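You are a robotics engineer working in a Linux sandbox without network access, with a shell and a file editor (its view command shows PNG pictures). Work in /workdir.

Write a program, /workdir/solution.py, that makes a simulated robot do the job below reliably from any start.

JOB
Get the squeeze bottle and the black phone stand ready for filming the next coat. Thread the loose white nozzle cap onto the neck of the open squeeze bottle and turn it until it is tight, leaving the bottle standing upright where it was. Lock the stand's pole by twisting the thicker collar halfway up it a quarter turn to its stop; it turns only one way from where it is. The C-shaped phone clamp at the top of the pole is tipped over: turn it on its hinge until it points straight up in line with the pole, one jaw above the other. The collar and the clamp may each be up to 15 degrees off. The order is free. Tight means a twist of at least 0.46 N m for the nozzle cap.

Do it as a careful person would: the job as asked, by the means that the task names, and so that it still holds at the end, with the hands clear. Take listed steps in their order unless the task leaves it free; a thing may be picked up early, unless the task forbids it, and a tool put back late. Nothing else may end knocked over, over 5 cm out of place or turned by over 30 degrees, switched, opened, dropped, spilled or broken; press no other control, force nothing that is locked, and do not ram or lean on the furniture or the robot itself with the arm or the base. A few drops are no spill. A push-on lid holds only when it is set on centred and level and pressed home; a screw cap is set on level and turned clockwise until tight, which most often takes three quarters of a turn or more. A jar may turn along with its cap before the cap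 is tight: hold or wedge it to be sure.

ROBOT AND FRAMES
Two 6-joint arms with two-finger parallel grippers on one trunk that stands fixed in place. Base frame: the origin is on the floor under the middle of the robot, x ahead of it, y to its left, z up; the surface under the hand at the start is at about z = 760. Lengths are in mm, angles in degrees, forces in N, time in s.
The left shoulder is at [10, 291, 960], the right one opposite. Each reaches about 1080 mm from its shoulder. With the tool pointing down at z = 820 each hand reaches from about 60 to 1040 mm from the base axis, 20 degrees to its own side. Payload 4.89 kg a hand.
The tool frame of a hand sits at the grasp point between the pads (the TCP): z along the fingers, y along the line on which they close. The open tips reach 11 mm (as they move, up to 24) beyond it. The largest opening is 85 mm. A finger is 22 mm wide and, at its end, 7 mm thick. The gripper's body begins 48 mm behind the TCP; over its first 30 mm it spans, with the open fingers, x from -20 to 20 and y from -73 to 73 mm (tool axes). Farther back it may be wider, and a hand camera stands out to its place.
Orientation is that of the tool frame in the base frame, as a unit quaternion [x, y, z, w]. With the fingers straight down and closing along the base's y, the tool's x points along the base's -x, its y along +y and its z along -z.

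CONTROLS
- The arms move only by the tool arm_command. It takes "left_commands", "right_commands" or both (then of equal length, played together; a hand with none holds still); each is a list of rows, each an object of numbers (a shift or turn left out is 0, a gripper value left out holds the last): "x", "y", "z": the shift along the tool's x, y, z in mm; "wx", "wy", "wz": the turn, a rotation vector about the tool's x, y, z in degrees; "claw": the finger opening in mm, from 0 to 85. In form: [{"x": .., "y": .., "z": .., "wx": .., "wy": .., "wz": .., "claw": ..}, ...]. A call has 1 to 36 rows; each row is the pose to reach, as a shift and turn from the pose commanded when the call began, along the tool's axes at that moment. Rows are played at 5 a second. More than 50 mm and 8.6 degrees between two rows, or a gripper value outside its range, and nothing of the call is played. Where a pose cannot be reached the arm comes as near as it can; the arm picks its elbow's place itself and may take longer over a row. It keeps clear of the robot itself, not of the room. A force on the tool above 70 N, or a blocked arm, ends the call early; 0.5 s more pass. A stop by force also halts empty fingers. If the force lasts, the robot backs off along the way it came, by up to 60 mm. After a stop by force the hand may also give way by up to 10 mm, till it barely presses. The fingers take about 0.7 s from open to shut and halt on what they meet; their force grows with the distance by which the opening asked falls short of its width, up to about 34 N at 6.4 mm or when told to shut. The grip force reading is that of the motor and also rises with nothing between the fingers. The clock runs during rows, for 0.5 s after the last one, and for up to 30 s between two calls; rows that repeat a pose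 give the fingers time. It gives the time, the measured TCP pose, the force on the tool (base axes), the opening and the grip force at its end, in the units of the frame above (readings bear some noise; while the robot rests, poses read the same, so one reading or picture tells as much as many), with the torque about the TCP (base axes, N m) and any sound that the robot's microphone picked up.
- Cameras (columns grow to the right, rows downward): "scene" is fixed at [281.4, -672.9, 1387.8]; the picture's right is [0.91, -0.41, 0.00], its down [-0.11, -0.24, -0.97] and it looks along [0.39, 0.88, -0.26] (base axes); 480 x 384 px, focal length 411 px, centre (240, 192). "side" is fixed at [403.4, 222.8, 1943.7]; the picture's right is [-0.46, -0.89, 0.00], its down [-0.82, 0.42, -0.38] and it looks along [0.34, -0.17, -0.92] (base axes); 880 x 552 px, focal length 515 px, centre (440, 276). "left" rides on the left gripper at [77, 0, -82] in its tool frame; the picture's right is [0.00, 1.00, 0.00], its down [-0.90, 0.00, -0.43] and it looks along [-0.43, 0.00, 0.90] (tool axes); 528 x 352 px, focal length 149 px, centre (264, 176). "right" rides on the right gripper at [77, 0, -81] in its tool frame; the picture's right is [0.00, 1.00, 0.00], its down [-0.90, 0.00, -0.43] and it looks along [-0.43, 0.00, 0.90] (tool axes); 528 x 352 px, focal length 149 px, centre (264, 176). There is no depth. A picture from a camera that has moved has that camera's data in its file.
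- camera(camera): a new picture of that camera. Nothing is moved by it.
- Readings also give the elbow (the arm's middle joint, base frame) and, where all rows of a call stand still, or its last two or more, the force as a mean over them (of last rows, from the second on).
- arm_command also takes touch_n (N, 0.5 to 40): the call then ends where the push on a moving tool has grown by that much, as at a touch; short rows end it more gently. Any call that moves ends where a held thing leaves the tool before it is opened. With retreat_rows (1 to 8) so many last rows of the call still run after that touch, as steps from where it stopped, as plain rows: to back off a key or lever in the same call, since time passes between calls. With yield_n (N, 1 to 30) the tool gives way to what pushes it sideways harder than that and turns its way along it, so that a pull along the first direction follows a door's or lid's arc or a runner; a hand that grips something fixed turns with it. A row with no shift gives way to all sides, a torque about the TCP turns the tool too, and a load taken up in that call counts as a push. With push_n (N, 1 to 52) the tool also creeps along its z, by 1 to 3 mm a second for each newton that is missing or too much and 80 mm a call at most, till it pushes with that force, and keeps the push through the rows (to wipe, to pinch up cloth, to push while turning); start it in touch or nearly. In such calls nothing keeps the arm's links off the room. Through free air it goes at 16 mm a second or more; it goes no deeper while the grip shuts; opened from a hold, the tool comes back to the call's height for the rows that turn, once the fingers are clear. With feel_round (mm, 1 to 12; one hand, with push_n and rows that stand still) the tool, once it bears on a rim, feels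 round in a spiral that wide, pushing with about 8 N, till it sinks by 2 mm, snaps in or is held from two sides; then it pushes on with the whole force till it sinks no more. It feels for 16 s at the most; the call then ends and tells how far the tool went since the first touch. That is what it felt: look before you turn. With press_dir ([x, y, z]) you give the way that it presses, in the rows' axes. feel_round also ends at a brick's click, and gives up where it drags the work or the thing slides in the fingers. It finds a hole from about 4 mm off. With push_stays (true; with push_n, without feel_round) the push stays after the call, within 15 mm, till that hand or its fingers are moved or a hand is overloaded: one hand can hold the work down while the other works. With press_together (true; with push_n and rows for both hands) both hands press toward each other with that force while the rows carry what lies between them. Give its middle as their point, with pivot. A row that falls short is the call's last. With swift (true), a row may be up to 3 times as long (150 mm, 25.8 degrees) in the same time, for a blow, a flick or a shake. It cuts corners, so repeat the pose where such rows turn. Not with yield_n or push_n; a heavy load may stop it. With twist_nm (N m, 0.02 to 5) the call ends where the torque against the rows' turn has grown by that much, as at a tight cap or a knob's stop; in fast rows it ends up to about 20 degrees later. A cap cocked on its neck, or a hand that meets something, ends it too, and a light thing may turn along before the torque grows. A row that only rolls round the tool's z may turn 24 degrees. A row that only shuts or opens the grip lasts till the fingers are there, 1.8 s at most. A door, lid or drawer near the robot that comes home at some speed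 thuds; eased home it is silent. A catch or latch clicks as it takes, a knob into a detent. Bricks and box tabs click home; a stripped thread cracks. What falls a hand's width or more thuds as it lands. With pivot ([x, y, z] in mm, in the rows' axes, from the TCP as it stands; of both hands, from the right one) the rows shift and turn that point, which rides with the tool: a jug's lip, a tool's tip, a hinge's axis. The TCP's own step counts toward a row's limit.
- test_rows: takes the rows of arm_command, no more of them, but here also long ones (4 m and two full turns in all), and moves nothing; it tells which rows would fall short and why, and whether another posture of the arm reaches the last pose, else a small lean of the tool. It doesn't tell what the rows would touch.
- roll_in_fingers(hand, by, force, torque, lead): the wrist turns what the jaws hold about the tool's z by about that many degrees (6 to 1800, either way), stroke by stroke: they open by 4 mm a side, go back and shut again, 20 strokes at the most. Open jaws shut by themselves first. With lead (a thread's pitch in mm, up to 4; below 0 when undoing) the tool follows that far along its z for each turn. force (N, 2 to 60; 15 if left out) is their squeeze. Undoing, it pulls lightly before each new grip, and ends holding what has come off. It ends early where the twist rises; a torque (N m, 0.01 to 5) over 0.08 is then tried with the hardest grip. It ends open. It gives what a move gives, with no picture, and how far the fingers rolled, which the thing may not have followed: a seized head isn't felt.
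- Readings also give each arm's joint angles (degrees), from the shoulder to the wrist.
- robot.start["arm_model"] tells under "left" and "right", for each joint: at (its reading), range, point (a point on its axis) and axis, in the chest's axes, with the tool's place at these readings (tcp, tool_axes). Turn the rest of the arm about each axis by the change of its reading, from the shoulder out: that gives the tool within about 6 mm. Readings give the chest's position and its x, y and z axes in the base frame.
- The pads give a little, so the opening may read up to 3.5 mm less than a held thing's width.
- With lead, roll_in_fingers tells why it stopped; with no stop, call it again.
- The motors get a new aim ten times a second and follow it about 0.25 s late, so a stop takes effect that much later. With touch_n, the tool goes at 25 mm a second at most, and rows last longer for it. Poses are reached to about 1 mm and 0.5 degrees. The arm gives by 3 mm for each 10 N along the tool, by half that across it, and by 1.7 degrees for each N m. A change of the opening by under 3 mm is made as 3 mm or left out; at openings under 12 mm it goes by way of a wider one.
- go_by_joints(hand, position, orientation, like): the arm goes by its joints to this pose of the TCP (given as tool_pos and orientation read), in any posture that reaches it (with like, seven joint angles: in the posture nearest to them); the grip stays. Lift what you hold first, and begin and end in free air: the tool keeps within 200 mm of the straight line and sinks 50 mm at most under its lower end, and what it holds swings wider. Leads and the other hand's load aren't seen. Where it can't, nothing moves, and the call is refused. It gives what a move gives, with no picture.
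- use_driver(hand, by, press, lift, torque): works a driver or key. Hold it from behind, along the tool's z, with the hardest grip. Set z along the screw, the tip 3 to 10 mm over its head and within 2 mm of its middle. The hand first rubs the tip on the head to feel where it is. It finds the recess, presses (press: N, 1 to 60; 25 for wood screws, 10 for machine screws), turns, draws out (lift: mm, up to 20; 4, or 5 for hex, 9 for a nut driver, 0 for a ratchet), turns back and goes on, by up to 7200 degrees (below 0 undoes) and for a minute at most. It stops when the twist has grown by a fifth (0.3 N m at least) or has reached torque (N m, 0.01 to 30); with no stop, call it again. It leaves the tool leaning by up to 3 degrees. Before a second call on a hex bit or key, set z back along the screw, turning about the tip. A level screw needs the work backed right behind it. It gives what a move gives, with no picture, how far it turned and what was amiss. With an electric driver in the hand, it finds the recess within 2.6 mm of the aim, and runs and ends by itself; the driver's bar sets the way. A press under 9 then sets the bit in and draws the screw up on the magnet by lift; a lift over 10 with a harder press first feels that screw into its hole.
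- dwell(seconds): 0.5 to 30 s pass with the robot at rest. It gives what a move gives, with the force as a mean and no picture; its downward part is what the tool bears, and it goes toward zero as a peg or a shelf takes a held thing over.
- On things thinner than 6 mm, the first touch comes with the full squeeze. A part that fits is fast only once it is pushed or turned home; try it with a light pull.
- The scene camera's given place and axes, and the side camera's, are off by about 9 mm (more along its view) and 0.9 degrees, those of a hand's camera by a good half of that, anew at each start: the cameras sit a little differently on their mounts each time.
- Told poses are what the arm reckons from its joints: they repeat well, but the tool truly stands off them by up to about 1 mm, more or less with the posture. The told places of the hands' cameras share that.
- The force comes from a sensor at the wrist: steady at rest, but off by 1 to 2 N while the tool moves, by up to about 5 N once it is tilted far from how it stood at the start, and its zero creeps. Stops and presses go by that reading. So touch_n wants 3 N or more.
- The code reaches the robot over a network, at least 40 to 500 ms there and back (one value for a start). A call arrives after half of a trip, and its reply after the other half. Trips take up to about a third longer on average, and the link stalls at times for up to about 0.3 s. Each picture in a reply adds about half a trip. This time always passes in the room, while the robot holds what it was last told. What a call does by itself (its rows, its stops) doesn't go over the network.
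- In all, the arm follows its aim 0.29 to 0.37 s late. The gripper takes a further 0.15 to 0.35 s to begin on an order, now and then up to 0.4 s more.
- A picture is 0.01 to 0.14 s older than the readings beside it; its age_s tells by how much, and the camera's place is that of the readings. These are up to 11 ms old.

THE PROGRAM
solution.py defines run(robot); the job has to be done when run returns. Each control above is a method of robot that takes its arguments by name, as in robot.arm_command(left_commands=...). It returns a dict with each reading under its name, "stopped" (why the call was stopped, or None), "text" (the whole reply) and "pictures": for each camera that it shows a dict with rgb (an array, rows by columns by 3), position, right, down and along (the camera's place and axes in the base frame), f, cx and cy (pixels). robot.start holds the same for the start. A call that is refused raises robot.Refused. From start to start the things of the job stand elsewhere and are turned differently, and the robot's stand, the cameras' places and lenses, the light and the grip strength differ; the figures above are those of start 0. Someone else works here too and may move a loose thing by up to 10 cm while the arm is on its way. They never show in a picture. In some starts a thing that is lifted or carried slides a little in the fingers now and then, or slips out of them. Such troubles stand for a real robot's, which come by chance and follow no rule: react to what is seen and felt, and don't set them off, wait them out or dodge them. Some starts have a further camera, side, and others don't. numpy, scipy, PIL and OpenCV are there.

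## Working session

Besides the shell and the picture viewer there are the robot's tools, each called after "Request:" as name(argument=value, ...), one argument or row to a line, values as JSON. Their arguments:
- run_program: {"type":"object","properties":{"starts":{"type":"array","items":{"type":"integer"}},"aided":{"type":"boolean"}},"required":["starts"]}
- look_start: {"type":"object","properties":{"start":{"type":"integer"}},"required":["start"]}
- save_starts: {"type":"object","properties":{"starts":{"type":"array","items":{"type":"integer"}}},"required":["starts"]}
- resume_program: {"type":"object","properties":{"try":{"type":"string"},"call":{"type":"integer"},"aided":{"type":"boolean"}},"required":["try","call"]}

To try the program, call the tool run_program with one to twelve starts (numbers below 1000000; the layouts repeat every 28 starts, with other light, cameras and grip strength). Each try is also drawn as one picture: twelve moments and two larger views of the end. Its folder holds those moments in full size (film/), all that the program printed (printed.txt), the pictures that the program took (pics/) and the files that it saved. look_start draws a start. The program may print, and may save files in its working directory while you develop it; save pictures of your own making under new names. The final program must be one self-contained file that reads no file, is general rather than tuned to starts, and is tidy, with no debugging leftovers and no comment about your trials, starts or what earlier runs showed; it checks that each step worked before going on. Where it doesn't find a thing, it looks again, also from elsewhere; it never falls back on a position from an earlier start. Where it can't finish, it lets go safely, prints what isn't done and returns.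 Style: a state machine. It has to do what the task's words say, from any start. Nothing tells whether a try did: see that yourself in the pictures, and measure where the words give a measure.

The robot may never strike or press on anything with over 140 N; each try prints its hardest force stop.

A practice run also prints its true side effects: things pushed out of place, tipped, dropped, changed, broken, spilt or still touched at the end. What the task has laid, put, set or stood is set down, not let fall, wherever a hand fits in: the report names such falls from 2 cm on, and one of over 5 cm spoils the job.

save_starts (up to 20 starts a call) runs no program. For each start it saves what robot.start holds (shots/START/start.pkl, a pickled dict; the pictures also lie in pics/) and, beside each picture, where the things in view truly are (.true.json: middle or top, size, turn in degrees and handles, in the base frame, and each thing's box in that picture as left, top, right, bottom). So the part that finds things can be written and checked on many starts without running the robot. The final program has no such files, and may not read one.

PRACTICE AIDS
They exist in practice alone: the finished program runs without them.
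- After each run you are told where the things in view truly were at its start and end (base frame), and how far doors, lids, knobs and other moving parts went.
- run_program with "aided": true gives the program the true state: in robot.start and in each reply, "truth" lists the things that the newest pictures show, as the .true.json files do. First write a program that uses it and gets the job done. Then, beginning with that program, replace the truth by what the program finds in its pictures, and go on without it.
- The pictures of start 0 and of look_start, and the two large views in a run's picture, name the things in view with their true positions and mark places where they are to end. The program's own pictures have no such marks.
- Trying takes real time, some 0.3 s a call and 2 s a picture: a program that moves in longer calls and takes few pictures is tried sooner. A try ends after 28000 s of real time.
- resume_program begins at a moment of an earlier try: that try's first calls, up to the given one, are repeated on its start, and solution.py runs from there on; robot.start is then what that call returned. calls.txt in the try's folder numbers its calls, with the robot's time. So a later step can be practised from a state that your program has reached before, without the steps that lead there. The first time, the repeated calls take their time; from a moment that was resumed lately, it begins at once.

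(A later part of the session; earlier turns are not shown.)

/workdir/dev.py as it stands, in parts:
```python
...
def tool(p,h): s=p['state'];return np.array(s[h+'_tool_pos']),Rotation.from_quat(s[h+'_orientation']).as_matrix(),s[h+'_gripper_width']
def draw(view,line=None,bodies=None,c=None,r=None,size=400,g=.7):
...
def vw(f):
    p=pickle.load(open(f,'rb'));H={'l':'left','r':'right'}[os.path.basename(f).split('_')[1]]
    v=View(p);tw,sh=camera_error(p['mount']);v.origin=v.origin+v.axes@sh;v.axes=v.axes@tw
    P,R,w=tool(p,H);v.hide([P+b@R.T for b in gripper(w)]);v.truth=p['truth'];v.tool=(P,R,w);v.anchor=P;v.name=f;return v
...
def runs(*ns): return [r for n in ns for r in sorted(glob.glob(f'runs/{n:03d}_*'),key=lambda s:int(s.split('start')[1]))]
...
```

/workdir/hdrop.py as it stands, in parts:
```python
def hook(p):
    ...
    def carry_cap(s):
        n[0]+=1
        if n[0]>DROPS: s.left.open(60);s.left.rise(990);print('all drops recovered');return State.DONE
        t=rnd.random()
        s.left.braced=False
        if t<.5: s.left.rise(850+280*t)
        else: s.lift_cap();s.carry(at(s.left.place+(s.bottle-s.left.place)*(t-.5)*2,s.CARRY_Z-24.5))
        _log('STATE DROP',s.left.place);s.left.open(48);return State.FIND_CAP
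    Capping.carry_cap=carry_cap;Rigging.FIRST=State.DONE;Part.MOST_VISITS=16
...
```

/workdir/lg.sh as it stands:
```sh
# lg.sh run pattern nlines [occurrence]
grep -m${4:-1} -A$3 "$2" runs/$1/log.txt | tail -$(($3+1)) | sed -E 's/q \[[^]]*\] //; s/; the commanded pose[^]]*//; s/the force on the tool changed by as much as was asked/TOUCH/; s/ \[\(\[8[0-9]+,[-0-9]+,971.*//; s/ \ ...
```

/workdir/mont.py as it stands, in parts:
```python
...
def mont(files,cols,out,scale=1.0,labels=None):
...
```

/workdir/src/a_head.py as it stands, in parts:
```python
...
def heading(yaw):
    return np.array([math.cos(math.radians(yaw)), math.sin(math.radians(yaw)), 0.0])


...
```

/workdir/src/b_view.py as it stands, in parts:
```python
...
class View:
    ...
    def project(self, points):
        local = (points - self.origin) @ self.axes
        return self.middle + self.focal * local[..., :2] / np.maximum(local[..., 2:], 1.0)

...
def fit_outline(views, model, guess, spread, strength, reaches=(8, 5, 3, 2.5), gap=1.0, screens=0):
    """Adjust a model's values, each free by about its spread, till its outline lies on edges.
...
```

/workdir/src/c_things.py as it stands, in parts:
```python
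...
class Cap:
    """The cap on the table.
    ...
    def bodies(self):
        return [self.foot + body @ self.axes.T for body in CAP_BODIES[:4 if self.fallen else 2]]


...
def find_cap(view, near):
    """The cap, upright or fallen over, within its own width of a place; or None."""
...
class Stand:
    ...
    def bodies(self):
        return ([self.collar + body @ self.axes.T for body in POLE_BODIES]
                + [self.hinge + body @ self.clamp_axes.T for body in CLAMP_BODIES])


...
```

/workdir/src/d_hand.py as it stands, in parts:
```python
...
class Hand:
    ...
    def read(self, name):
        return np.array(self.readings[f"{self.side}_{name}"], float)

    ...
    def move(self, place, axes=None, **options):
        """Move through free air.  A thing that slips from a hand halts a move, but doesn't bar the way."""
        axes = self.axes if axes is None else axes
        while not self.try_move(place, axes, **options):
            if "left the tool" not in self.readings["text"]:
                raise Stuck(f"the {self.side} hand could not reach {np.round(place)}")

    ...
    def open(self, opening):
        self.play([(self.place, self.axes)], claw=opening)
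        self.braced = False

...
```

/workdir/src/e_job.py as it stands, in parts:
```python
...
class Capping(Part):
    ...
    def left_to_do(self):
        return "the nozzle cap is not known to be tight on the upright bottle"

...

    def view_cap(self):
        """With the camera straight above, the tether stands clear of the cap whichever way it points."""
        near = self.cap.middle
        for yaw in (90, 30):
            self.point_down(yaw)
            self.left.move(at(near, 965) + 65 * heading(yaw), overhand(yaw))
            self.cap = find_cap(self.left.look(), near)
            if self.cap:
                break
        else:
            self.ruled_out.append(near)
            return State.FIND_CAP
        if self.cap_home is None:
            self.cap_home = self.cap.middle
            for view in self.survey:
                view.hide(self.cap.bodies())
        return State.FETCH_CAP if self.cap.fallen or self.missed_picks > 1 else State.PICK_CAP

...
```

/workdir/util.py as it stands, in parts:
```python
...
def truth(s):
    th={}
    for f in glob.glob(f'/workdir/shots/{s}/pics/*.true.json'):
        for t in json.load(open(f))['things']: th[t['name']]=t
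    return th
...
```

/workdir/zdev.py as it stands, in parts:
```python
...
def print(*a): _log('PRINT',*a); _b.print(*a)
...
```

```bash
cd /workdir && cat > t9.py <<'E'
from dev import *
import re
ims=[];lab=[]
for run in runs(int(sys.argv[1])):
    L=open(run+'/log.txt').read().split('\n');out=run[14:]+':';dr=False
    for i,l in enumerate(L):
        if 'STATE DROP' in l or 'left the tool' in l: out+='\n  '+(l[6:] if 'DROP' in l else 'SLIP');dr=True
        if l.startswith('PIC') and 'view_cap' in l and dr:
            dr=False;v=vw(run+'/'+l.split()[1]+'.pkl');t=v.truth['nozzle cap'];out+=' -> %s t%d '%(np.array(t['centre']).astype(int),t['tilt'])+re.sub(r'array|FIND find_cap|[() ]','',L[i+1])
            c=find_cap(v,v.tool[0]-65*heading(90))
            f=c and fit_outline([v],lambda x:[b+x for b in c.bodies()],(0,0,0),(.1,.1,.1),white_edge)
            ims.append(draw(v,f and f.outlines[0],bodies=Cap(t['centre']).bodies(),c=v.project(np.array(t['centre'])),r=40,size=250,g=1));lab.append(run[14:])
    print(out)
mont(ims,6,'v/a.png',1,lab)
E
python t9.py 15; sh lg.sh 015_start0 "STATE pick_cap" 60 4 | tail -n 60 | grep -E "STATE|@|FIND" | cut -c1-70 | head -24
```

```text
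0:
  DROP [600.8 195.5 989.8] -> [435 357 774] t118 [447.3,348.8,782.],138,True[0.98,0.72,0.69,0.63]1.0s
  DROP [448.8  46.5 949.2] -> [515  77 784] t0 FINDfind_tether255.0[1,0.19]0.0s
  DROP [516.7  76.9 939.1] -> [679 187 775] t118 FINDfind_tether171.0[0.64,0.61,0.51,0.5]0.0s
2:
  DROP [527.4  90.7 990.1] -> [429 166 774] t118 [440.6,153.,782.],141,True[1,0.76,0.66,0.63]1.0s
  DROP [456.6  44.  909.6] -> [475 334 774] t118 [461.1,325.1,782.],25,True[0.92,0.9,0.78,0.65]0.9s
  DROP [447.4  42.6 936.7] -> [505  22 784] t0 FINDfind_tether252.0[1,0.28]0.0s
3:
  DROP [501.2  49.9 875.8] -> [459  45 784] t0 FINDfind_tether105.0[0.97]0.0s
  DROP [459.8  44.3 962. ] -> [430  -8 774] t118 [437.6,-20.9,782.],113,True[1,0.72,0.64,0.6]1.0s
  DROP [507.3  46.8 900.4] -> [507 140 774] t118 [493.9,136.9,782.],15,True[0.94,0.74,0.68,0.67]1.0s
7:
  DROP [449.7 -50.8 966.9] -> [335 -60 774] t118 [330.3,-75.1,782.],68,True[0.94,0.91,0.72,0.66]1.0s
  DROP [454.8 -56.  956.8] -> [355  66 773] t117 [362.7,52.5,782.],121,True[0.74,0.67,0.66,0.64]1.1s
  DROP [450.1 -67.4 875.6] -> [ 392 -158  774] t118 [406.8,-155.8,782.],193,True[0.95,0.92,0.69,0.61]1.1s
STATE view_cap
FIND find_tether 171.0  [0.68,0.53,0.51,0.47] 0.0s
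FIND find_cap (array([664.3,211.3,767. ]),171,False)  [] 1.5s
STATE pick_cap
STATE view_cap
FIND find_cap (array([664. ,213.1,782. ]),244,True)  [0.57,0.53,0.51,0
STATE fetch_cap
STATE view_cap
FIND find_tether 174.0  [0.63,0.58,0.54,0.49] 0.0s
FIND find_cap (array([664.2,212.7,767. ]),174,False)  [] 1.6s
STATE fetch_cap
   137 l 285.7 [670.6,214.9,929.4] F [1.2,-1.3,0.3] T [0.18,0.18,-0.1]
STATE view_cap
FIND find_cap (array([663.8,212.9,782. ]),245,True)  [0.57,0.55,0.52,0
STATE fetch_cap
STATE view_cap
FIND find_tether 180.0  [0.63,0.57,0.56,0.54] 0.0s
FIND find_cap (array([665.1,212. ,767. ]),180,False)  [] 1.5s
STATE fetch_cap
   149 l 318.7 [671.5,213.4,927.2] F [-0.2,-1.2,1.7] T [0.2,0,-0.05] w
STATE view_cap
FIND find_cap (array([664.6,214.1,782. ]),254,True)  [0.6,0.59,0.53,0.
STATE fetch_cap
STATE view_cap
```

View /workdir/v/a.png

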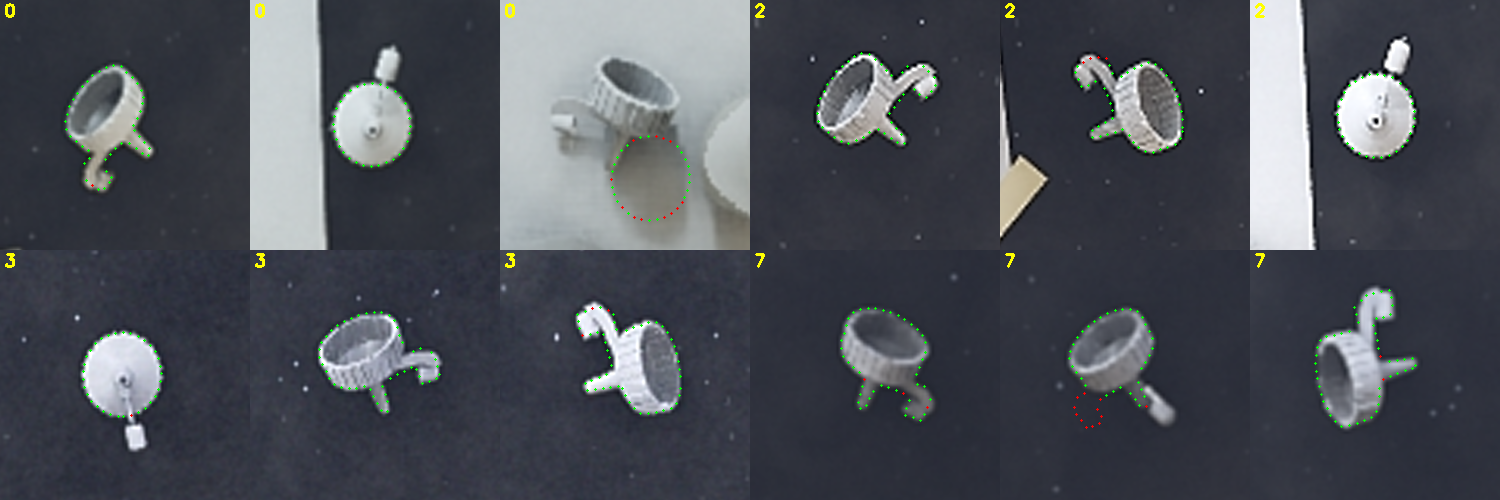

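```bash
cd /workdir && ls && cat build.sh && wc -l src/*.py && cat src/a_head.py src/b_view.py
```

```text
ba.py
build.sh
dev.py
ex1.py
ex2.py
ex3.py
ex4.py
ex5.py
ex6.py
ex7.py
ex8.py
hdrop.py
kin.py
lg.sh
lib0.py
lib1.py
mont.py
pics
pr.sh
runs
shots
sm.py
solution.py
src
src_v1
start0
summ.py
t1.py
t2.py
t3.py
t4.py
t5.py
t6.py
t7.py
t8.py
t9.py
util.py
v
zdev.py
cat src/*.py > solution.py; [ "$1" = dev ] && cat zdev.py $2 >> solution.py; python -m pyflakes solution.py 2>/dev/null; python -c "import solution"; wc -l solution.py
  100 src/a_head.py
  217 src/b_view.py
  202 src/c_things.py
  136 src/d_hand.py
  510 src/e_job.py
 1165 total
"""Cap the squeeze bottle, lock the phone stand's collar and set its clamp upright.

The left hand threads the cap on while the right hand holds the bottle.  Then the right hand
takes the collar and the left hand the clamp, and each steadies the stand while the other turns.
Things are located by fitting their outlines to the hand cameras' pictures.

Lengths are in mm, angles in degrees, forces in N and torques in N m, all in the base frame.
"""
import copy
import math
from collections import Counter
from dataclasses import dataclass
from enum import Enum, auto

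import cv2
import numpy as np
from scipy import ndimage
from scipy.optimize import least_squares
from scipy.spatial.transform import Rotation

TABLE_Z = 760.0
UP = np.array([0.0, 0.0, 1.0])


# ---------------------------------------------------------------------------------------------
# Geometry
# ---------------------------------------------------------------------------------------------

def norm(vector):
    return float(np.linalg.norm(vector))


def unit(vector):
    return np.asarray(vector, float) / norm(vector)


def wrap(angle, period=360.0):
    return (angle + period / 2) % period - period / 2


def heading(yaw):
    return np.array([math.cos(math.radians(yaw)), math.sin(math.radians(yaw)), 0.0])


def yaw_of(vector):
    return math.degrees(math.atan2(vector[1], vector[0]))


def at(place, z):
    return np.array([place[0], place[1], z], float)


def turn(axis, angle):
    return Rotation.from_rotvec(unit(axis) * angle, degrees=True).as_matrix()


def angle_between(a, b):
    return math.degrees(math.acos(np.clip(unit(a) @ unit(b), -1, 1)))


def frame(z, x):
    """The axes (as columns) with the given z, and x as near as can be to the given one."""
    z = unit(z)
    x = unit(x - z * (x @ z))
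    return np.column_stack([x, np.cross(z, x), z])


def overhand(yaw, pitch=90.0):
    """Tool axes with the fingers pitched down toward yaw and the camera behind and below."""
    return turn(heading(yaw + 90), pitch) @ frame(heading(yaw), -UP)


def hand_yaw(axes):
    """The yaw of overhand tool axes, whatever their pitch."""
    return wrap(yaw_of(axes[:, 1]) - 90)


def level(yaw, pitch=0.0):
    """Tool axes with the fingers toward yaw and the camera on top."""
    return turn(heading(yaw + 90), pitch) @ frame(heading(yaw), UP)


def box(xs, ys, zs):
    return np.array([(x, y, z) for x in xs for y in ys for z in zs], float)


def lathe(*rings, sides=24):
    """The corners of a convex body of revolution about z, from (radius, height) pairs."""
    angles = np.linspace(0, 2 * math.pi, sides, endpoint=False)
    return np.vstack([np.column_stack([r * np.cos(angles), r * np.sin(angles), np.full(sides, z)])
                      for r, z in rings])


def grid(centre, reach, step):
    """Places on the table round a centre, as an array of rows by columns by 3."""
    xs, ys = (np.arange(c - r, c + r + 1e-6, step) for c, r in zip(centre[:2], np.broadcast_to(reach, 2)))
    x, y = np.meshgrid(xs, ys, indexing="ij")
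    return np.stack([x, y, np.full_like(x, TABLE_Z)], -1)


# ---------------------------------------------------------------------------------------------
# Pictures and outline fitting
# ---------------------------------------------------------------------------------------------

def pads(opening):
    """The two finger pads in the tool frame; they move forward as the fingers close."""
    tip = np.interp(opening, [0, 20, 43, 60, 70, 85], [24, 23.5, 21.5, 18.5, 16, 10.5])
    return [box((-10.5, 10.5), (side * (opening / 2 + 0.15), side * (opening / 2 + 7)), (tip - 36.5, tip))
            for side in (-1, 1)]


def gripper(opening):
    """Convex bodies in the tool frame that cover what a hand hides from its own camera."""
    half = opening / 2
    fingers = [np.vstack([box((-9, 9), (side * (half + 5), side * (half + 15)), (-20, 8)),
                          box((-15, 15), (side * (half + 3), side * (half + 32)), (-32,))])
               for side in (-1, 1)]
    links = [np.vstack([box((-18, 16), (side * (half + 1), side * (half + 34)), (-30,)),
                        box((-18, 16), (side * 14, side * 68), (-74,))]) for side in (-1, 1)]
    return pads(opening) + fingers + links + [box((-36, 30), (-40, 40), (-85, -56))]


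class View:
    """A picture with its camera's place, and the channels that the fits use."""

    def __init__(self, picture):
        self.rgb = np.asarray(picture["rgb"], np.float32)
        self.origin = np.array(picture["position"], float)
        self.axes = np.column_stack([picture["right"], picture["down"], picture["along"]])
        self.anchor = self.origin  # The point that the camera is known to see in the right place.
        self.focal = picture["f"]
        self.middle = np.array([picture["cx"], picture["cy"]]) - 0.5
        self.clear = np.ones(self.rgb.shape[:2], np.float32)
        self.novelty = np.zeros(self.rgb.shape[:2], np.float32)
        grey = cv2.GaussianBlur(self.rgb.mean(2), (0, 0), 0.6)
        black, white = np.percentile(grey, [3, 98])
        self.light = (grey - black) / max(white - black, 110.0)
        logs = np.log(cv2.GaussianBlur(self.rgb, (0, 0), 0.9) + 5)
        tints = logs[..., :2] - logs[..., 1:]
        self.red, self.yellow = (tints - np.median(tints[grey > 0.3 * black + 0.7 * white], 0)).transpose(2, 0, 1)

    def project(self, points):
        local = (points - self.origin) @ self.axes
        return self.middle + self.focal * local[..., :2] / np.maximum(local[..., 2:], 1.0)

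    def pitched(self, angle):
        """The same picture, taken as seen by a camera that is tipped a little about its anchor."""
        view, twist = copy.copy(self), turn(self.axes[:, 0], angle)
        view.origin, view.axes = self.anchor + twist @ (self.origin - self.anchor), twist @ self.axes
        return view

    def cover(self, bodies):
        mask = np.zeros(self.clear.shape, np.uint8)
        for body in bodies:
            corners = np.round(np.clip(self.project(body), -4000, 4000) * 8).astype(np.int32)
            cv2.fillConvexPoly(mask, cv2.convexHull(corners), 1, shift=3)
        return mask

    def hide(self, bodies):
        self.clear *= 1 - cv2.dilate(self.cover(bodies), np.ones((3, 3), np.uint8))

    def compare(self, earlier):
        """Mark what has turned up since an earlier picture from nearly the same place."""
        pixels = np.indices(self.clear.shape)[::-1].transpose(1, 2, 0)
        rays = np.dstack([(pixels - self.middle) / self.focal, np.ones(self.clear.shape)]) @ self.axes.T
        there = earlier.project(self.origin + 300 * rays)
        before = sample(earlier.light, there)
        change = np.maximum(self.light - ndimage.maximum_filter(before, 3),
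                            ndimage.minimum_filter(before, 3) - self.light)
        detail = ndimage.morphological_gradient(ndimage.gaussian_filter(self.light, 1), 11)
        self.novelty = ndimage.gaussian_filter(1.0 * (((change > 0.04) | ~earlier.shows(there)) & (detail > 0.1)), 2)

    def shows(self, pixels):
        return sample(self.clear, pixels, mode="constant") > 0.99


def sample(channel, pixels, mode="nearest"):
    return ndimage.map_coordinates(channel, [pixels[..., 1], pixels[..., 0]], order=1, mode=mode)


class Outline:
    """Points along the visible silhouette of convex bodies, each between two of their corners.

    The last few bodies may be mere screens: they hide the others, but are not traced themselves.
    """

    def __init__(self, view, bodies, screens=0, spacing=2.5):
        self.view = view
        corners = [np.clip(view.project(body), -4000, 4000).astype(np.float32) for body in bodies]
        hulls = [cv2.convexHull(c, returnPoints=False).ravel() for c in corners]
        sides = [np.roll(c[h], -1, 0) - c[h] for c, h in zip(corners, hulls)]
        lengths = [np.linalg.norm(s, axis=1) + 1e-6 for s in sides]
        outward = [s[:, ::-1] * [1, -1] / n[:, None] for s, n in zip(sides, lengths)]
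        firsts = np.cumsum([0] + [len(body) for body in bodies])
        parts = []
        for k, hull in enumerate(hulls[:len(hulls) - screens]):
            ends = np.cumsum(lengths[k])
            along = np.arange(spacing / 2, ends[-1], spacing)
            side = np.minimum(np.searchsorted(ends, along), len(hull) - 1)
            share = (1 - (ends[side] - along) / lengths[k][side])[:, None]
            pixels = corners[k][hull[side]] + share * sides[k][side]
            normals = outward[k][side]
            keep = view.shows(pixels + 2 * normals) & view.shows(pixels - 2 * normals)
            for j, other in enumerate(hulls):
                if j != k:
                    beyond = (pixels + 1.5 * normals)[:, None] - corners[j][other]
                    keep &= (beyond * outward[j]).sum(-1).max(1) > 1.0
            parts.append([a[keep] for a in (firsts[k] + hull[side], firsts[k] + np.roll(hull, -1)[side],
                                            share, pixels, normals, np.full(len(side), k))])
        self.a, self.b, self.share, self.pixels, self.normals, self.body = map(np.concatenate, zip(*parts))
        self.offset = self.weight = np.zeros(len(self.a))

    def contrast(self, strength, gap, bodies=None):
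        """A rough rating, from 0 to 1, by how the picture differs at some gap inside and outside."""
        across = strength(self.view, self.pixels - gap * self.normals, self.pixels + gap * self.normals)
        chosen = self.of(bodies)
        return np.clip(across[chosen], 0, 1).sum() / max(chosen.sum(), 8)

    def of(self, bodies):
        return np.ones(len(self.body), bool) if bodies is None else np.isin(self.body, bodies)

    def find_edges(self, strength, reach, gap):
        """Look along each normal for the best edge; strength gives 1 for a plain one."""
        steps = np.arange(-reach, reach + 0.01, 0.5)
        line = self.pixels[:, None] + steps[:, None] * self.normals[:, None]
        inside, outside = line - gap * self.normals[:, None], line + gap * self.normals[:, None]
        score = strength(self.view, inside, outside) * self.view.shows(inside) * self.view.shows(outside)
        nearness = np.exp(-0.5 * (steps / reach) ** 2)
        peaks = (score[:, 1:-1] >= score[:, :-2]) & (score[:, 1:-1] > score[:, 2:])
        rated = np.sqrt(np.maximum(score, 0))[:, 1:-1] * nearness[1:-1] * peaks
        rows, best = np.arange(len(score)), rated.argmax(1) + 1
        before, peak, after = (score[rows, best + k] for k in (-1, 0, 1))
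        fine = np.clip(0.5 * (after - before) / np.maximum(2 * peak - before - after, 1e-6), -1, 1)
        self.offset = steps[best] + 0.5 * fine
        self.weight = np.clip((peak - 0.3) / 0.7, 0, 1) * peaks[rows, best - 1]

    def misses(self, pixels):
        """How far the found edges lie outside the outline when its corners are at these pixels."""
        moved = pixels[self.a] * (1 - self.share) + pixels[self.b] * self.share - self.pixels
        return self.offset - (moved * self.normals).sum(1)


@dataclass
class Fit:
    values: np.ndarray
    outlines: list

    def support(self, bodies=None):
        """The share of the outline (or of some bodies' part of it) that lies on an edge."""
        good = total = 0.0
        for line in self.outlines:
            chosen = line.of(bodies)
            good += (np.sqrt(line.weight) * (abs(line.offset) < 1.5))[chosen].sum()
            total += chosen.sum()
        return good / max(total, 16)


def fit_outline(views, model, guess, spread, strength, reaches=(8, 5, 3, 2.5), gap=1.0, screens=0):
    """Adjust a model's values, each free by about its spread, till its outline lies on edges.

    Each camera's pitch is adjusted along with them.
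    """
    count = len(guess)
    guess, spread = np.append(guess, [0.0] * len(views)), np.append(spread, [0.3] * len(views))

    def trace(values, reach):
        outlines = [Outline(view.pitched(pitch), model(values[:count]), screens)
                    for view, pitch in zip(views, values[count:])]
        for line in outlines:
            line.find_edges(strength, reach, gap)
        return outlines

    def errors(values, outlines, scale):
        corners = np.vstack(model(values[:count]))
        misses = np.concatenate([line.misses(view.pitched(pitch).project(corners))
                                 for line, view, pitch in zip(outlines, views, values[count:])]) / scale
        weights = np.concatenate([line.weight for line in outlines])
        softened = np.sign(misses) * np.sqrt(np.log1p(misses ** 2) * weights) * scale
        return np.concatenate([softened, (values - guess) / spread])

    best = guess
    for each in reaches:
        best = least_squares(errors, best, args=(trace(best, each), each / 4), max_nfev=6).x
    return Fit(best[:count], trace(best, 3))


def fall(channel, inside, outside):
    return sample(channel, inside) - sample(channel, outside)


def dark_edge(view, inside, outside):
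    return -fall(view.light, inside, outside) / 0.15


def camera_error(values):
    """The turn and shift, in a camera's own axes, by which it sits off its told place."""
    return Rotation.from_rotvec(values[3:], degrees=True).as_matrix(), values[:3]


def fit_mount(view, tool_position, tool_axes, opening):
    """Find how a hand camera sits on its mount, from where it sees the hand's own pads."""
    half = opening / 2
    fingers = [box((-8, 13), (side * (half + 5), side * (half + 30)), (-34, 3)) for side in (-1, 1)]
    told = [(tool_position + body @ tool_axes.T - view.origin) @ view.axes for body in pads(opening) + fingers]

    def model(values):
        twist, shift = camera_error(values)
        return [view.origin + (pad - shift) @ twist @ view.axes.T for pad in told]

    shifts = np.arange(-16, 17, 4)
    guesses = sorted(((*shift, 0, 0, 0) for shift in box(shifts, shifts, np.arange(-24, 25, 8))),
                     key=lambda guess: Outline(view, model(np.array(guess)), screens=2).contrast(dark_edge, 4))
    fits = [fit_outline([view], model, guess, (6, 6, 6, 0.15, 0.15, 0.3), dark_edge, screens=2)
            for guess in guesses[-6:]]
    return max(fits, key=Fit.support)
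```

```bash
cd /workdir && cat src/c_things.py src/d_hand.py
```

```text
# ---------------------------------------------------------------------------------------------
# Finding the things
# ---------------------------------------------------------------------------------------------

def search(views, pairs, strength, centre, reach, count=4):
    """The likeliest places on the table for a thing, and the centre of the search.

    The thing is described by pairs of spots just inside and outside of its silhouette, given as
    (sideways, away, up) from its foot as a camera faces it.
    """
    places = grid(centre, reach, 5.0)
    spots = np.array(pairs, float)
    rating = np.zeros(places.shape[:2])
    for view in views:
        away = (places - view.origin) * (1, 1, 0)
        away /= np.linalg.norm(away, axis=-1, keepdims=True) + 1e-6
        facing = np.stack([np.cross(UP, away), away, np.broadcast_to(UP, away.shape)], -2)
        inside, outside = (view.project(places[:, :, None] + spots[:, k] @ facing) for k in (0, 1))
        seen = view.shows(inside) & view.shows(outside)
        score = np.where(seen, np.clip(strength(view, inside, outside), 0, 1), 0.4).mean(-1)
        rating += np.log(score + 0.05) / len(views)
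    rating = ndimage.gaussian_filter(np.exp(rating), 1.0)
    peaks = rating == ndimage.maximum_filter(rating, 9)
    return [*places[peaks][np.argsort(-rating[peaks])[:count]], at(centre, TABLE_Z)]


def best_fit(fits, least):
    """The fit that the pictures bear out best, if they do so well enough."""
    return max((fit for fit in fits if fit.support() >= least), key=Fit.support, default=None)


# The cap, from its foot: a skirt with a cone, the nozzle, and a tether that sticks out with a stopper.
CAP_WIDTH = 43.0
CAP_PAIRS = [(9 * heading(a) + 16 * UP, 36 * heading(a) + (8 + 14 * heading(a)[1]) * UP)
             for a in range(0, 360, 36)]
CAP_BODIES = [lathe((21.2, 0), (21.2, 13.5), (5, 23.5)), lathe((4.3, 23), (2.3, 48), sides=8),
              box((4, 32), (-1, 1), (22, 29)), box((25, 35), (-3.5, 3.5), (28, 41))]


class Cap:
    """The cap on the table.

    Upright (side 0), its yaw is the tether's heading.  Fallen over, it rests on its skirt, nozzle and
    stopper; its yaw is then the nozzle's heading, and side tells on which side the tether lies.
    """
    FALLEN_TILT = 118.0

    def __init__(self, values, side=0):
        self.yaw, self.fallen = values[2], side != 0
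        self.axes = turn(UP, self.yaw) @ turn((0, 1, 0), self.FALLEN_TILT * self.fallen) @ turn(UP, 85 * side)
        self.middle = at(values, TABLE_Z + (22 if self.fallen else 7))
        self.foot = self.middle - 7 * self.axes[:, 2]

    def bodies(self):
        return [self.foot + body @ self.axes.T for body in CAP_BODIES[:4 if self.fallen else 2]]


def whiteness(view, pixels):
    tint = np.hypot(sample(view.red, pixels), sample(view.yellow, pixels))
    return np.clip((sample(view.light, pixels) - 0.08) / 0.12, 0, 1) * np.clip((0.2 - tint) / 0.06, 0, 1)


def white_spot(view, inside, outside):
    return whiteness(view, inside) * fall(view.light, inside, outside) / 0.25


def new_spot(view, inside, outside):
    return sample(view.novelty, inside) - 0.3 * sample(view.novelty, outside)


def white_edge(view, inside, outside):
    """The edge of a white thing on a darker or lighter ground; it has to run the way the outline does."""
    middle, along = (inside + outside) / 2, (outside - inside)[..., ::-1] * (0.5, -0.5)
    aslant = abs(fall(view.light, middle - along, middle + along))
    return whiteness(view, inside) * (abs(fall(view.light, inside, outside)) - aslant) / 0.06


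def find_cap(view, near):
    """The cap, upright or fallen over, within its own width of a place; or None."""
    def fits(sides, yaws):
        return [(fit_outline([view], lambda values: Cap(values, side).bodies(), (*place[:2], yaw), (15, 15, 30),
                             white_edge), side) for place in places for side in sides for yaw in yaws]

    places = search([view], CAP_PAIRS, white_spot, near, 40, count=2)
    found = fits([0], [0])
    if max(fit.support() for fit, _ in found) < 0.85:
        found += fits((-1, 1), range(0, 360, 30))
    fit, side = max(found, key=lambda each: each[0].support())
    if fit.support() < 0.55:
        return None
    cap = Cap(fit.values, side)
    return cap if cap.fallen else Cap((*cap.foot[:2], find_tether(view, cap.foot)))


def find_tether(view, foot):
    """The heading at which the stopper stands out from the ground round an upright cap."""
    yaws = np.arange(0, 360, 3)
    ring = sample(view.light, view.project(foot + 38 * UP + 29 * np.array([heading(yaw) for yaw in yaws])))
    standing_out = ndimage.gaussian_filter1d(ring, 2, mode="wrap") - ndimage.median_filter(ring, 21, mode="wrap")
    return float(yaws[abs(standing_out).argmax()])


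# The bottle is clear: what shows is its cream-coloured liquid and, from near, a seam round its wall.
BOTTLE_WIDTH = 61.0
SEAM_Z, NECK_Z = TABLE_Z + 131, TABLE_Z + 163
BOTTLE_PAIRS = ([((side * 14, 0, z), (side * 42, 0, z)) for side in (-1, 1) for z in range(10, 115, 25)]
                + [((0, -26, 11), (0, -40, 0)), ((0, 18, 112), (0, 34, 126))] * 3)
LIQUID = lathe((27, 2), (29.7, 6), (29.7, 113.5), sides=32)
SEAM = lathe((30, 0), sides=48)


def cream_step(view, inside, outside):
    yellow = sample(view.yellow, inside)
    creamy = (np.clip((sample(view.light, inside) - 0.1) / 0.15, 0, 1)
              * np.clip((0.07 - abs(sample(view.red, inside) - 0.01)) / 0.025, 0, 1)
              * np.clip(np.minimum((yellow + 0.005) / 0.02, (0.19 - yellow) / 0.05), 0, 1))
    step = (yellow - sample(view.yellow, outside)) / 0.02
    return creamy * np.sign(step) * np.minimum(abs(step), np.sqrt(abs(step)))


def cream_edge(view, inside, outside):
    """Colour tells which edge is the liquid's; brightness, being sharper, tells just where it is."""
    step, closer = cream_step(view, inside, outside), (outside - inside) / 4
    sharp = abs(fall(view.light, inside + closer, outside - closer)) / 0.06
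    return step + np.clip(step + 0.3, 0, 1) * np.minimum(sharp, 1.5)


def bright_line(view, inside, outside):
    beside = np.maximum(sample(view.light, inside), sample(view.light, outside))
    return (sample(view.light, (inside + outside) / 2) - beside) / 0.03


def find_bottle(views, centre, reach, least=0.6):
    """The foot of the upright bottle, or None."""
    guesses = [place[:2] + shift * unit((place - views[0].origin)[:2])
               for place in search(views, BOTTLE_PAIRS, cream_step, centre, reach) for shift in (-20, 0, 10)]
    fit = best_fit([fit_outline(views, lambda values: [at(values, TABLE_Z) + LIQUID], guess, (15, 15),
                                cream_edge, gap=2) for guess in guesses], least)
    return fit and at(fit.values, TABLE_Z)


def find_seam(view, near):
    """The foot of the bottle between the fingers, told more exactly by its seam, or None."""
    away = unit((near - view.origin) * (1, 1, 0))
    fit = best_fit([fit_outline([view], lambda values: [values + SEAM], at(near + shift * away, SEAM_Z), (8, 8, 1),
                                bright_line, reaches=(10, 6, 3, 2.5), gap=2) for shift in (-10, -5, 0, 5, 10)], 0.5)
    return fit and at(fit.values, TABLE_Z)


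# The stand: base, pole, collar, pole, neck and hinge from the collar's middle; the clamp from the hinge.
COLLAR_Z = TABLE_Z + 211
COLLAR_WIDTH = 34.5
CLAMP_WIDTH = 39.5
HINGE = 215 * UP
STAND_PAIRS = ([((0, 0, z), (side * 30, 0, z)) for side in (-1, 1) for z in range(80, 400, 45)]
               + [((side * 55, 0, 10), (side * 100, 0, 0)) for side in (-1, 1)])
POLE_BODIES = [lathe((80, -210), (80, -201), (20, -190), sides=32), lathe((13.9, -195), (13.9, -37)),
               lathe((16.8, -37), (16.8, 37)), lathe((13, 37), (13, 191.5)),
               lathe((7.5, 191), (7.5, 210), sides=8),
               HINGE + lathe((9, -14), (12, -4), (12, 7), sides=12)[:, [0, 2, 1]]]
CLAMP_BODIES = [box((-16.2, 16.2), (8, 14), (-6, 75.5)), box((-16.2, 16.2), (8, 34), (-6, 1)),
                box((-16.2, 16.2), (7, 33), (65, 75.5))]


class Stand:
    """The stand's place, its pole's lean, the heading that its clamp tips toward, and by how much."""

    def __init__(self, values):
        self.values = np.array(values, float)
        x, y, lean_x, lean_y, self.yaw, self.tip = values
        self.axes = Rotation.from_rotvec([-lean_y, lean_x, 0], degrees=True).as_matrix() @ turn(UP, self.yaw)
        self.clamp_axes = self.axes @ turn((0, 1, 0), self.tip)
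        self.collar = np.array([x, y, COLLAR_Z])
        self.hinge = self.collar + self.axes @ HINGE

    def bodies(self):
        return ([self.collar + body @ self.axes.T for body in POLE_BODIES]
                + [self.hinge + body @ self.clamp_axes.T for body in CLAMP_BODIES])


def find_pole(views, centre, reach):
    """The stand as far as its base and pole tell, or None."""
    fit = best_fit([fit_outline(views, lambda values: Stand([*values, 0, 0]).bodies()[:4],
                                (*place[:2], 0, 0), (15, 15, 0.7, 0.7), dark_edge)
                    for place in search(views, STAND_PAIRS, dark_edge, centre, reach)], 0.55)
    return fit and Stand([*fit.values, 0, 0])


def find_clamp(views, pole):
    """The whole stand, with its clamp's heading and tip, or None."""
    clamp = len(POLE_BODIES) + np.arange(len(CLAMP_BODIES))

    def contrast(values):
        return sum(Outline(view, Stand(values).bodies()).contrast(dark_edge, 2.5, clamp) for view in views)

    guesses = [(*pole.values[:4], yaw, tip) for yaw in range(-180, 180, 20) for tip in range(-100, 101, 25)]
    fits = [fit_outline(views, lambda values: Stand(values).bodies(), guess, (3, 3, 0.5, 0.5, 20, 20), dark_edge)
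            for guess in sorted(guesses, key=contrast)[-4:]]
    fit = max(fits, key=lambda each: each.support(clamp))
    return Stand(fit.values) if fit.support(clamp) >= 0.65 else None


# ---------------------------------------------------------------------------------------------
# The hands
# ---------------------------------------------------------------------------------------------

class Stuck(Exception):
    """A part of the job cannot be finished."""


class Hand:
    """One arm with its gripper and camera.  Both hands share one dict of the latest readings."""

    def __init__(self, robot, side, readings):
        self.robot, self.side, self.readings = robot, side, readings
        self.mount = np.zeros(6)
        self.braced = False  # While it grips a standing thing, the hand is sprung off its aim.
        self.place, self.axes = self.pose()

    def read(self, name):
        return np.array(self.readings[f"{self.side}_{name}"], float)

    def pose(self):
        return self.read("tool_pos"), Rotation.from_quat(self.read("orientation")).as_matrix()

    def opening(self):
        return float(self.read("gripper_width"))

    def yaw(self):
        return hand_yaw(self.axes)

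    def holds(self, width):
        return abs(self.opening() - width) < 5 and self.read("grip_force") > 8

    def play(self, poses, claw=None, **options):
        """Go through poses in the base frame; True unless the call was stopped on the way."""
        for first in range(0, len(poses), 36):
            batch, rows = poses[first:first + 36], []
            for place, axes in batch:
                twist = Rotation.from_matrix(self.axes.T @ axes).as_rotvec(degrees=True)
                row = dict(zip(("x", "y", "z", "wx", "wy", "wz"), [*(place - self.place) @ self.axes, *twist]))
                if claw is not None:
                    row["claw"] = claw
                rows.append({name: round(float(value), 3) for name, value in row.items()})
            self.readings.update(self.robot.arm_command(**{f"{self.side}_commands": rows}, **options))
            stopped = self.readings["stopped"]
            keeps_aim = self.braced and not stopped and "push_n" not in options
            self.place, self.axes = batch[-1] if keeps_aim else self.pose()
            if stopped:
                return False
        return True

    def try_move(self, place, axes=None, step=35.0, **options):
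        """Move in a straight line, easing in and out; True if the hand got there."""
        axes = self.axes if axes is None else axes
        shift = np.asarray(place, float) - self.place
        twist = Rotation.from_matrix(self.axes.T @ axes).as_rotvec()
        count = max(1, math.ceil(1.25 * max(norm(shift) / step, math.degrees(norm(twist)) / 8)))
        shares = [(t + t * t * (3 - 2 * t)) / 2 for t in np.arange(1, count + 1) / count] + [1.0]
        poses = [(self.place + s * shift, self.axes @ Rotation.from_rotvec(s * twist).as_matrix()) for s in shares]
        return self.play(poses, **options) and norm(self.pose()[0] - place) < 8

    def move(self, place, axes=None, **options):
        """Move through free air.  A thing that slips from a hand halts a move, but doesn't bar the way."""
        axes = self.axes if axes is None else axes
        while not self.try_move(place, axes, **options):
            if "left the tool" not in self.readings["text"]:
                raise Stuck(f"the {self.side} hand could not reach {np.round(place)}")

    def rise(self, z):
        if self.place[2] < z - 5:
            self.move(at(self.place, z), step=25)

    def back_off(self, distance, **options):
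        self.move(self.place - distance * self.axes[:, 2], step=20, **options)

    def swing(self, point, axis, angle, step, rest=0, **options):
        """Turn about a line; gives how far the hand truly turned, and whether it was stopped."""
        count = max(1, math.ceil(abs(angle) / step))
        before = self.pose()[1]
        turns = [turn(axis, angle * min(k / count, 1)) for k in range(1, count + rest + 1)]
        through = self.play([(point + t @ (self.place - point), t @ self.axes) for t in turns], **options)
        turned = Rotation.from_matrix(self.pose()[1] @ before.T).as_rotvec(degrees=True) @ unit(axis)
        return angle / 2 + wrap(turned - angle / 2), not through

    def turn_to(self, yaw):
        """The turn that brings a down-pointing hand to a heading, the way round that its wrist allows."""
        wrist = self.read("joint angles")[-1]
        return np.clip(wrap(wrist + yaw - self.yaw()), -172, 172) - wrist

    def can_face(self, yaw):
        return abs(wrap(self.yaw() + self.turn_to(yaw) - yaw)) < 1

    def face(self, yaw):
        if abs(self.turn_to(yaw)) > 3:
            self.swing(self.place, UP, self.turn_to(yaw), 8, rest=1)

    def grip(self, width):
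        """Shut the fingers; True if they met something of that width."""
        self.braced = True
        self.play([(self.place, self.axes)], claw=0)
        return self.holds(width)

    def open(self, opening):
        self.play([(self.place, self.axes)], claw=opening)
        self.braced = False

    def flip_wrist(self, place, yaw):
        """Take the posture in which the hand is level with its camera on top."""
        self.readings.update(self.robot.go_by_joints(
            hand=self.side, position=[float(value) for value in place], like=[0, 0, 0, 110, 20, -55, 0],
            orientation=Rotation.from_matrix(level(yaw)).as_quat().tolist()))
        self.place, self.axes = self.pose()
        if self.readings["stopped"]:
            raise Stuck(f"the {self.side} arm was stopped while it changed posture")

    def picture(self):
        return self.robot.camera(camera=self.side)["pictures"][self.side]

    def look(self):
        view = View(self.picture())
        twist, shift = camera_error(self.mount)
        view.origin, view.axes = view.origin + view.axes @ shift, view.axes @ twist
        view.anchor, axes = self.pose()
        view.hide([view.anchor + body @ axes.T for body in gripper(self.opening())])
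        return view

    def calibrate(self, place, yaws):
        """Hold the pads up against the pale wall and fit the camera's mount."""
        fits = []
        for yaw in yaws:
            self.move(place, overhand(yaw, 45))
            fits.append(fit_mount(View(self.picture()), *self.pose(), self.opening()))
            if fits[-1].support() > 0.84:
                break
        self.mount = max(fits, key=Fit.support).values
```

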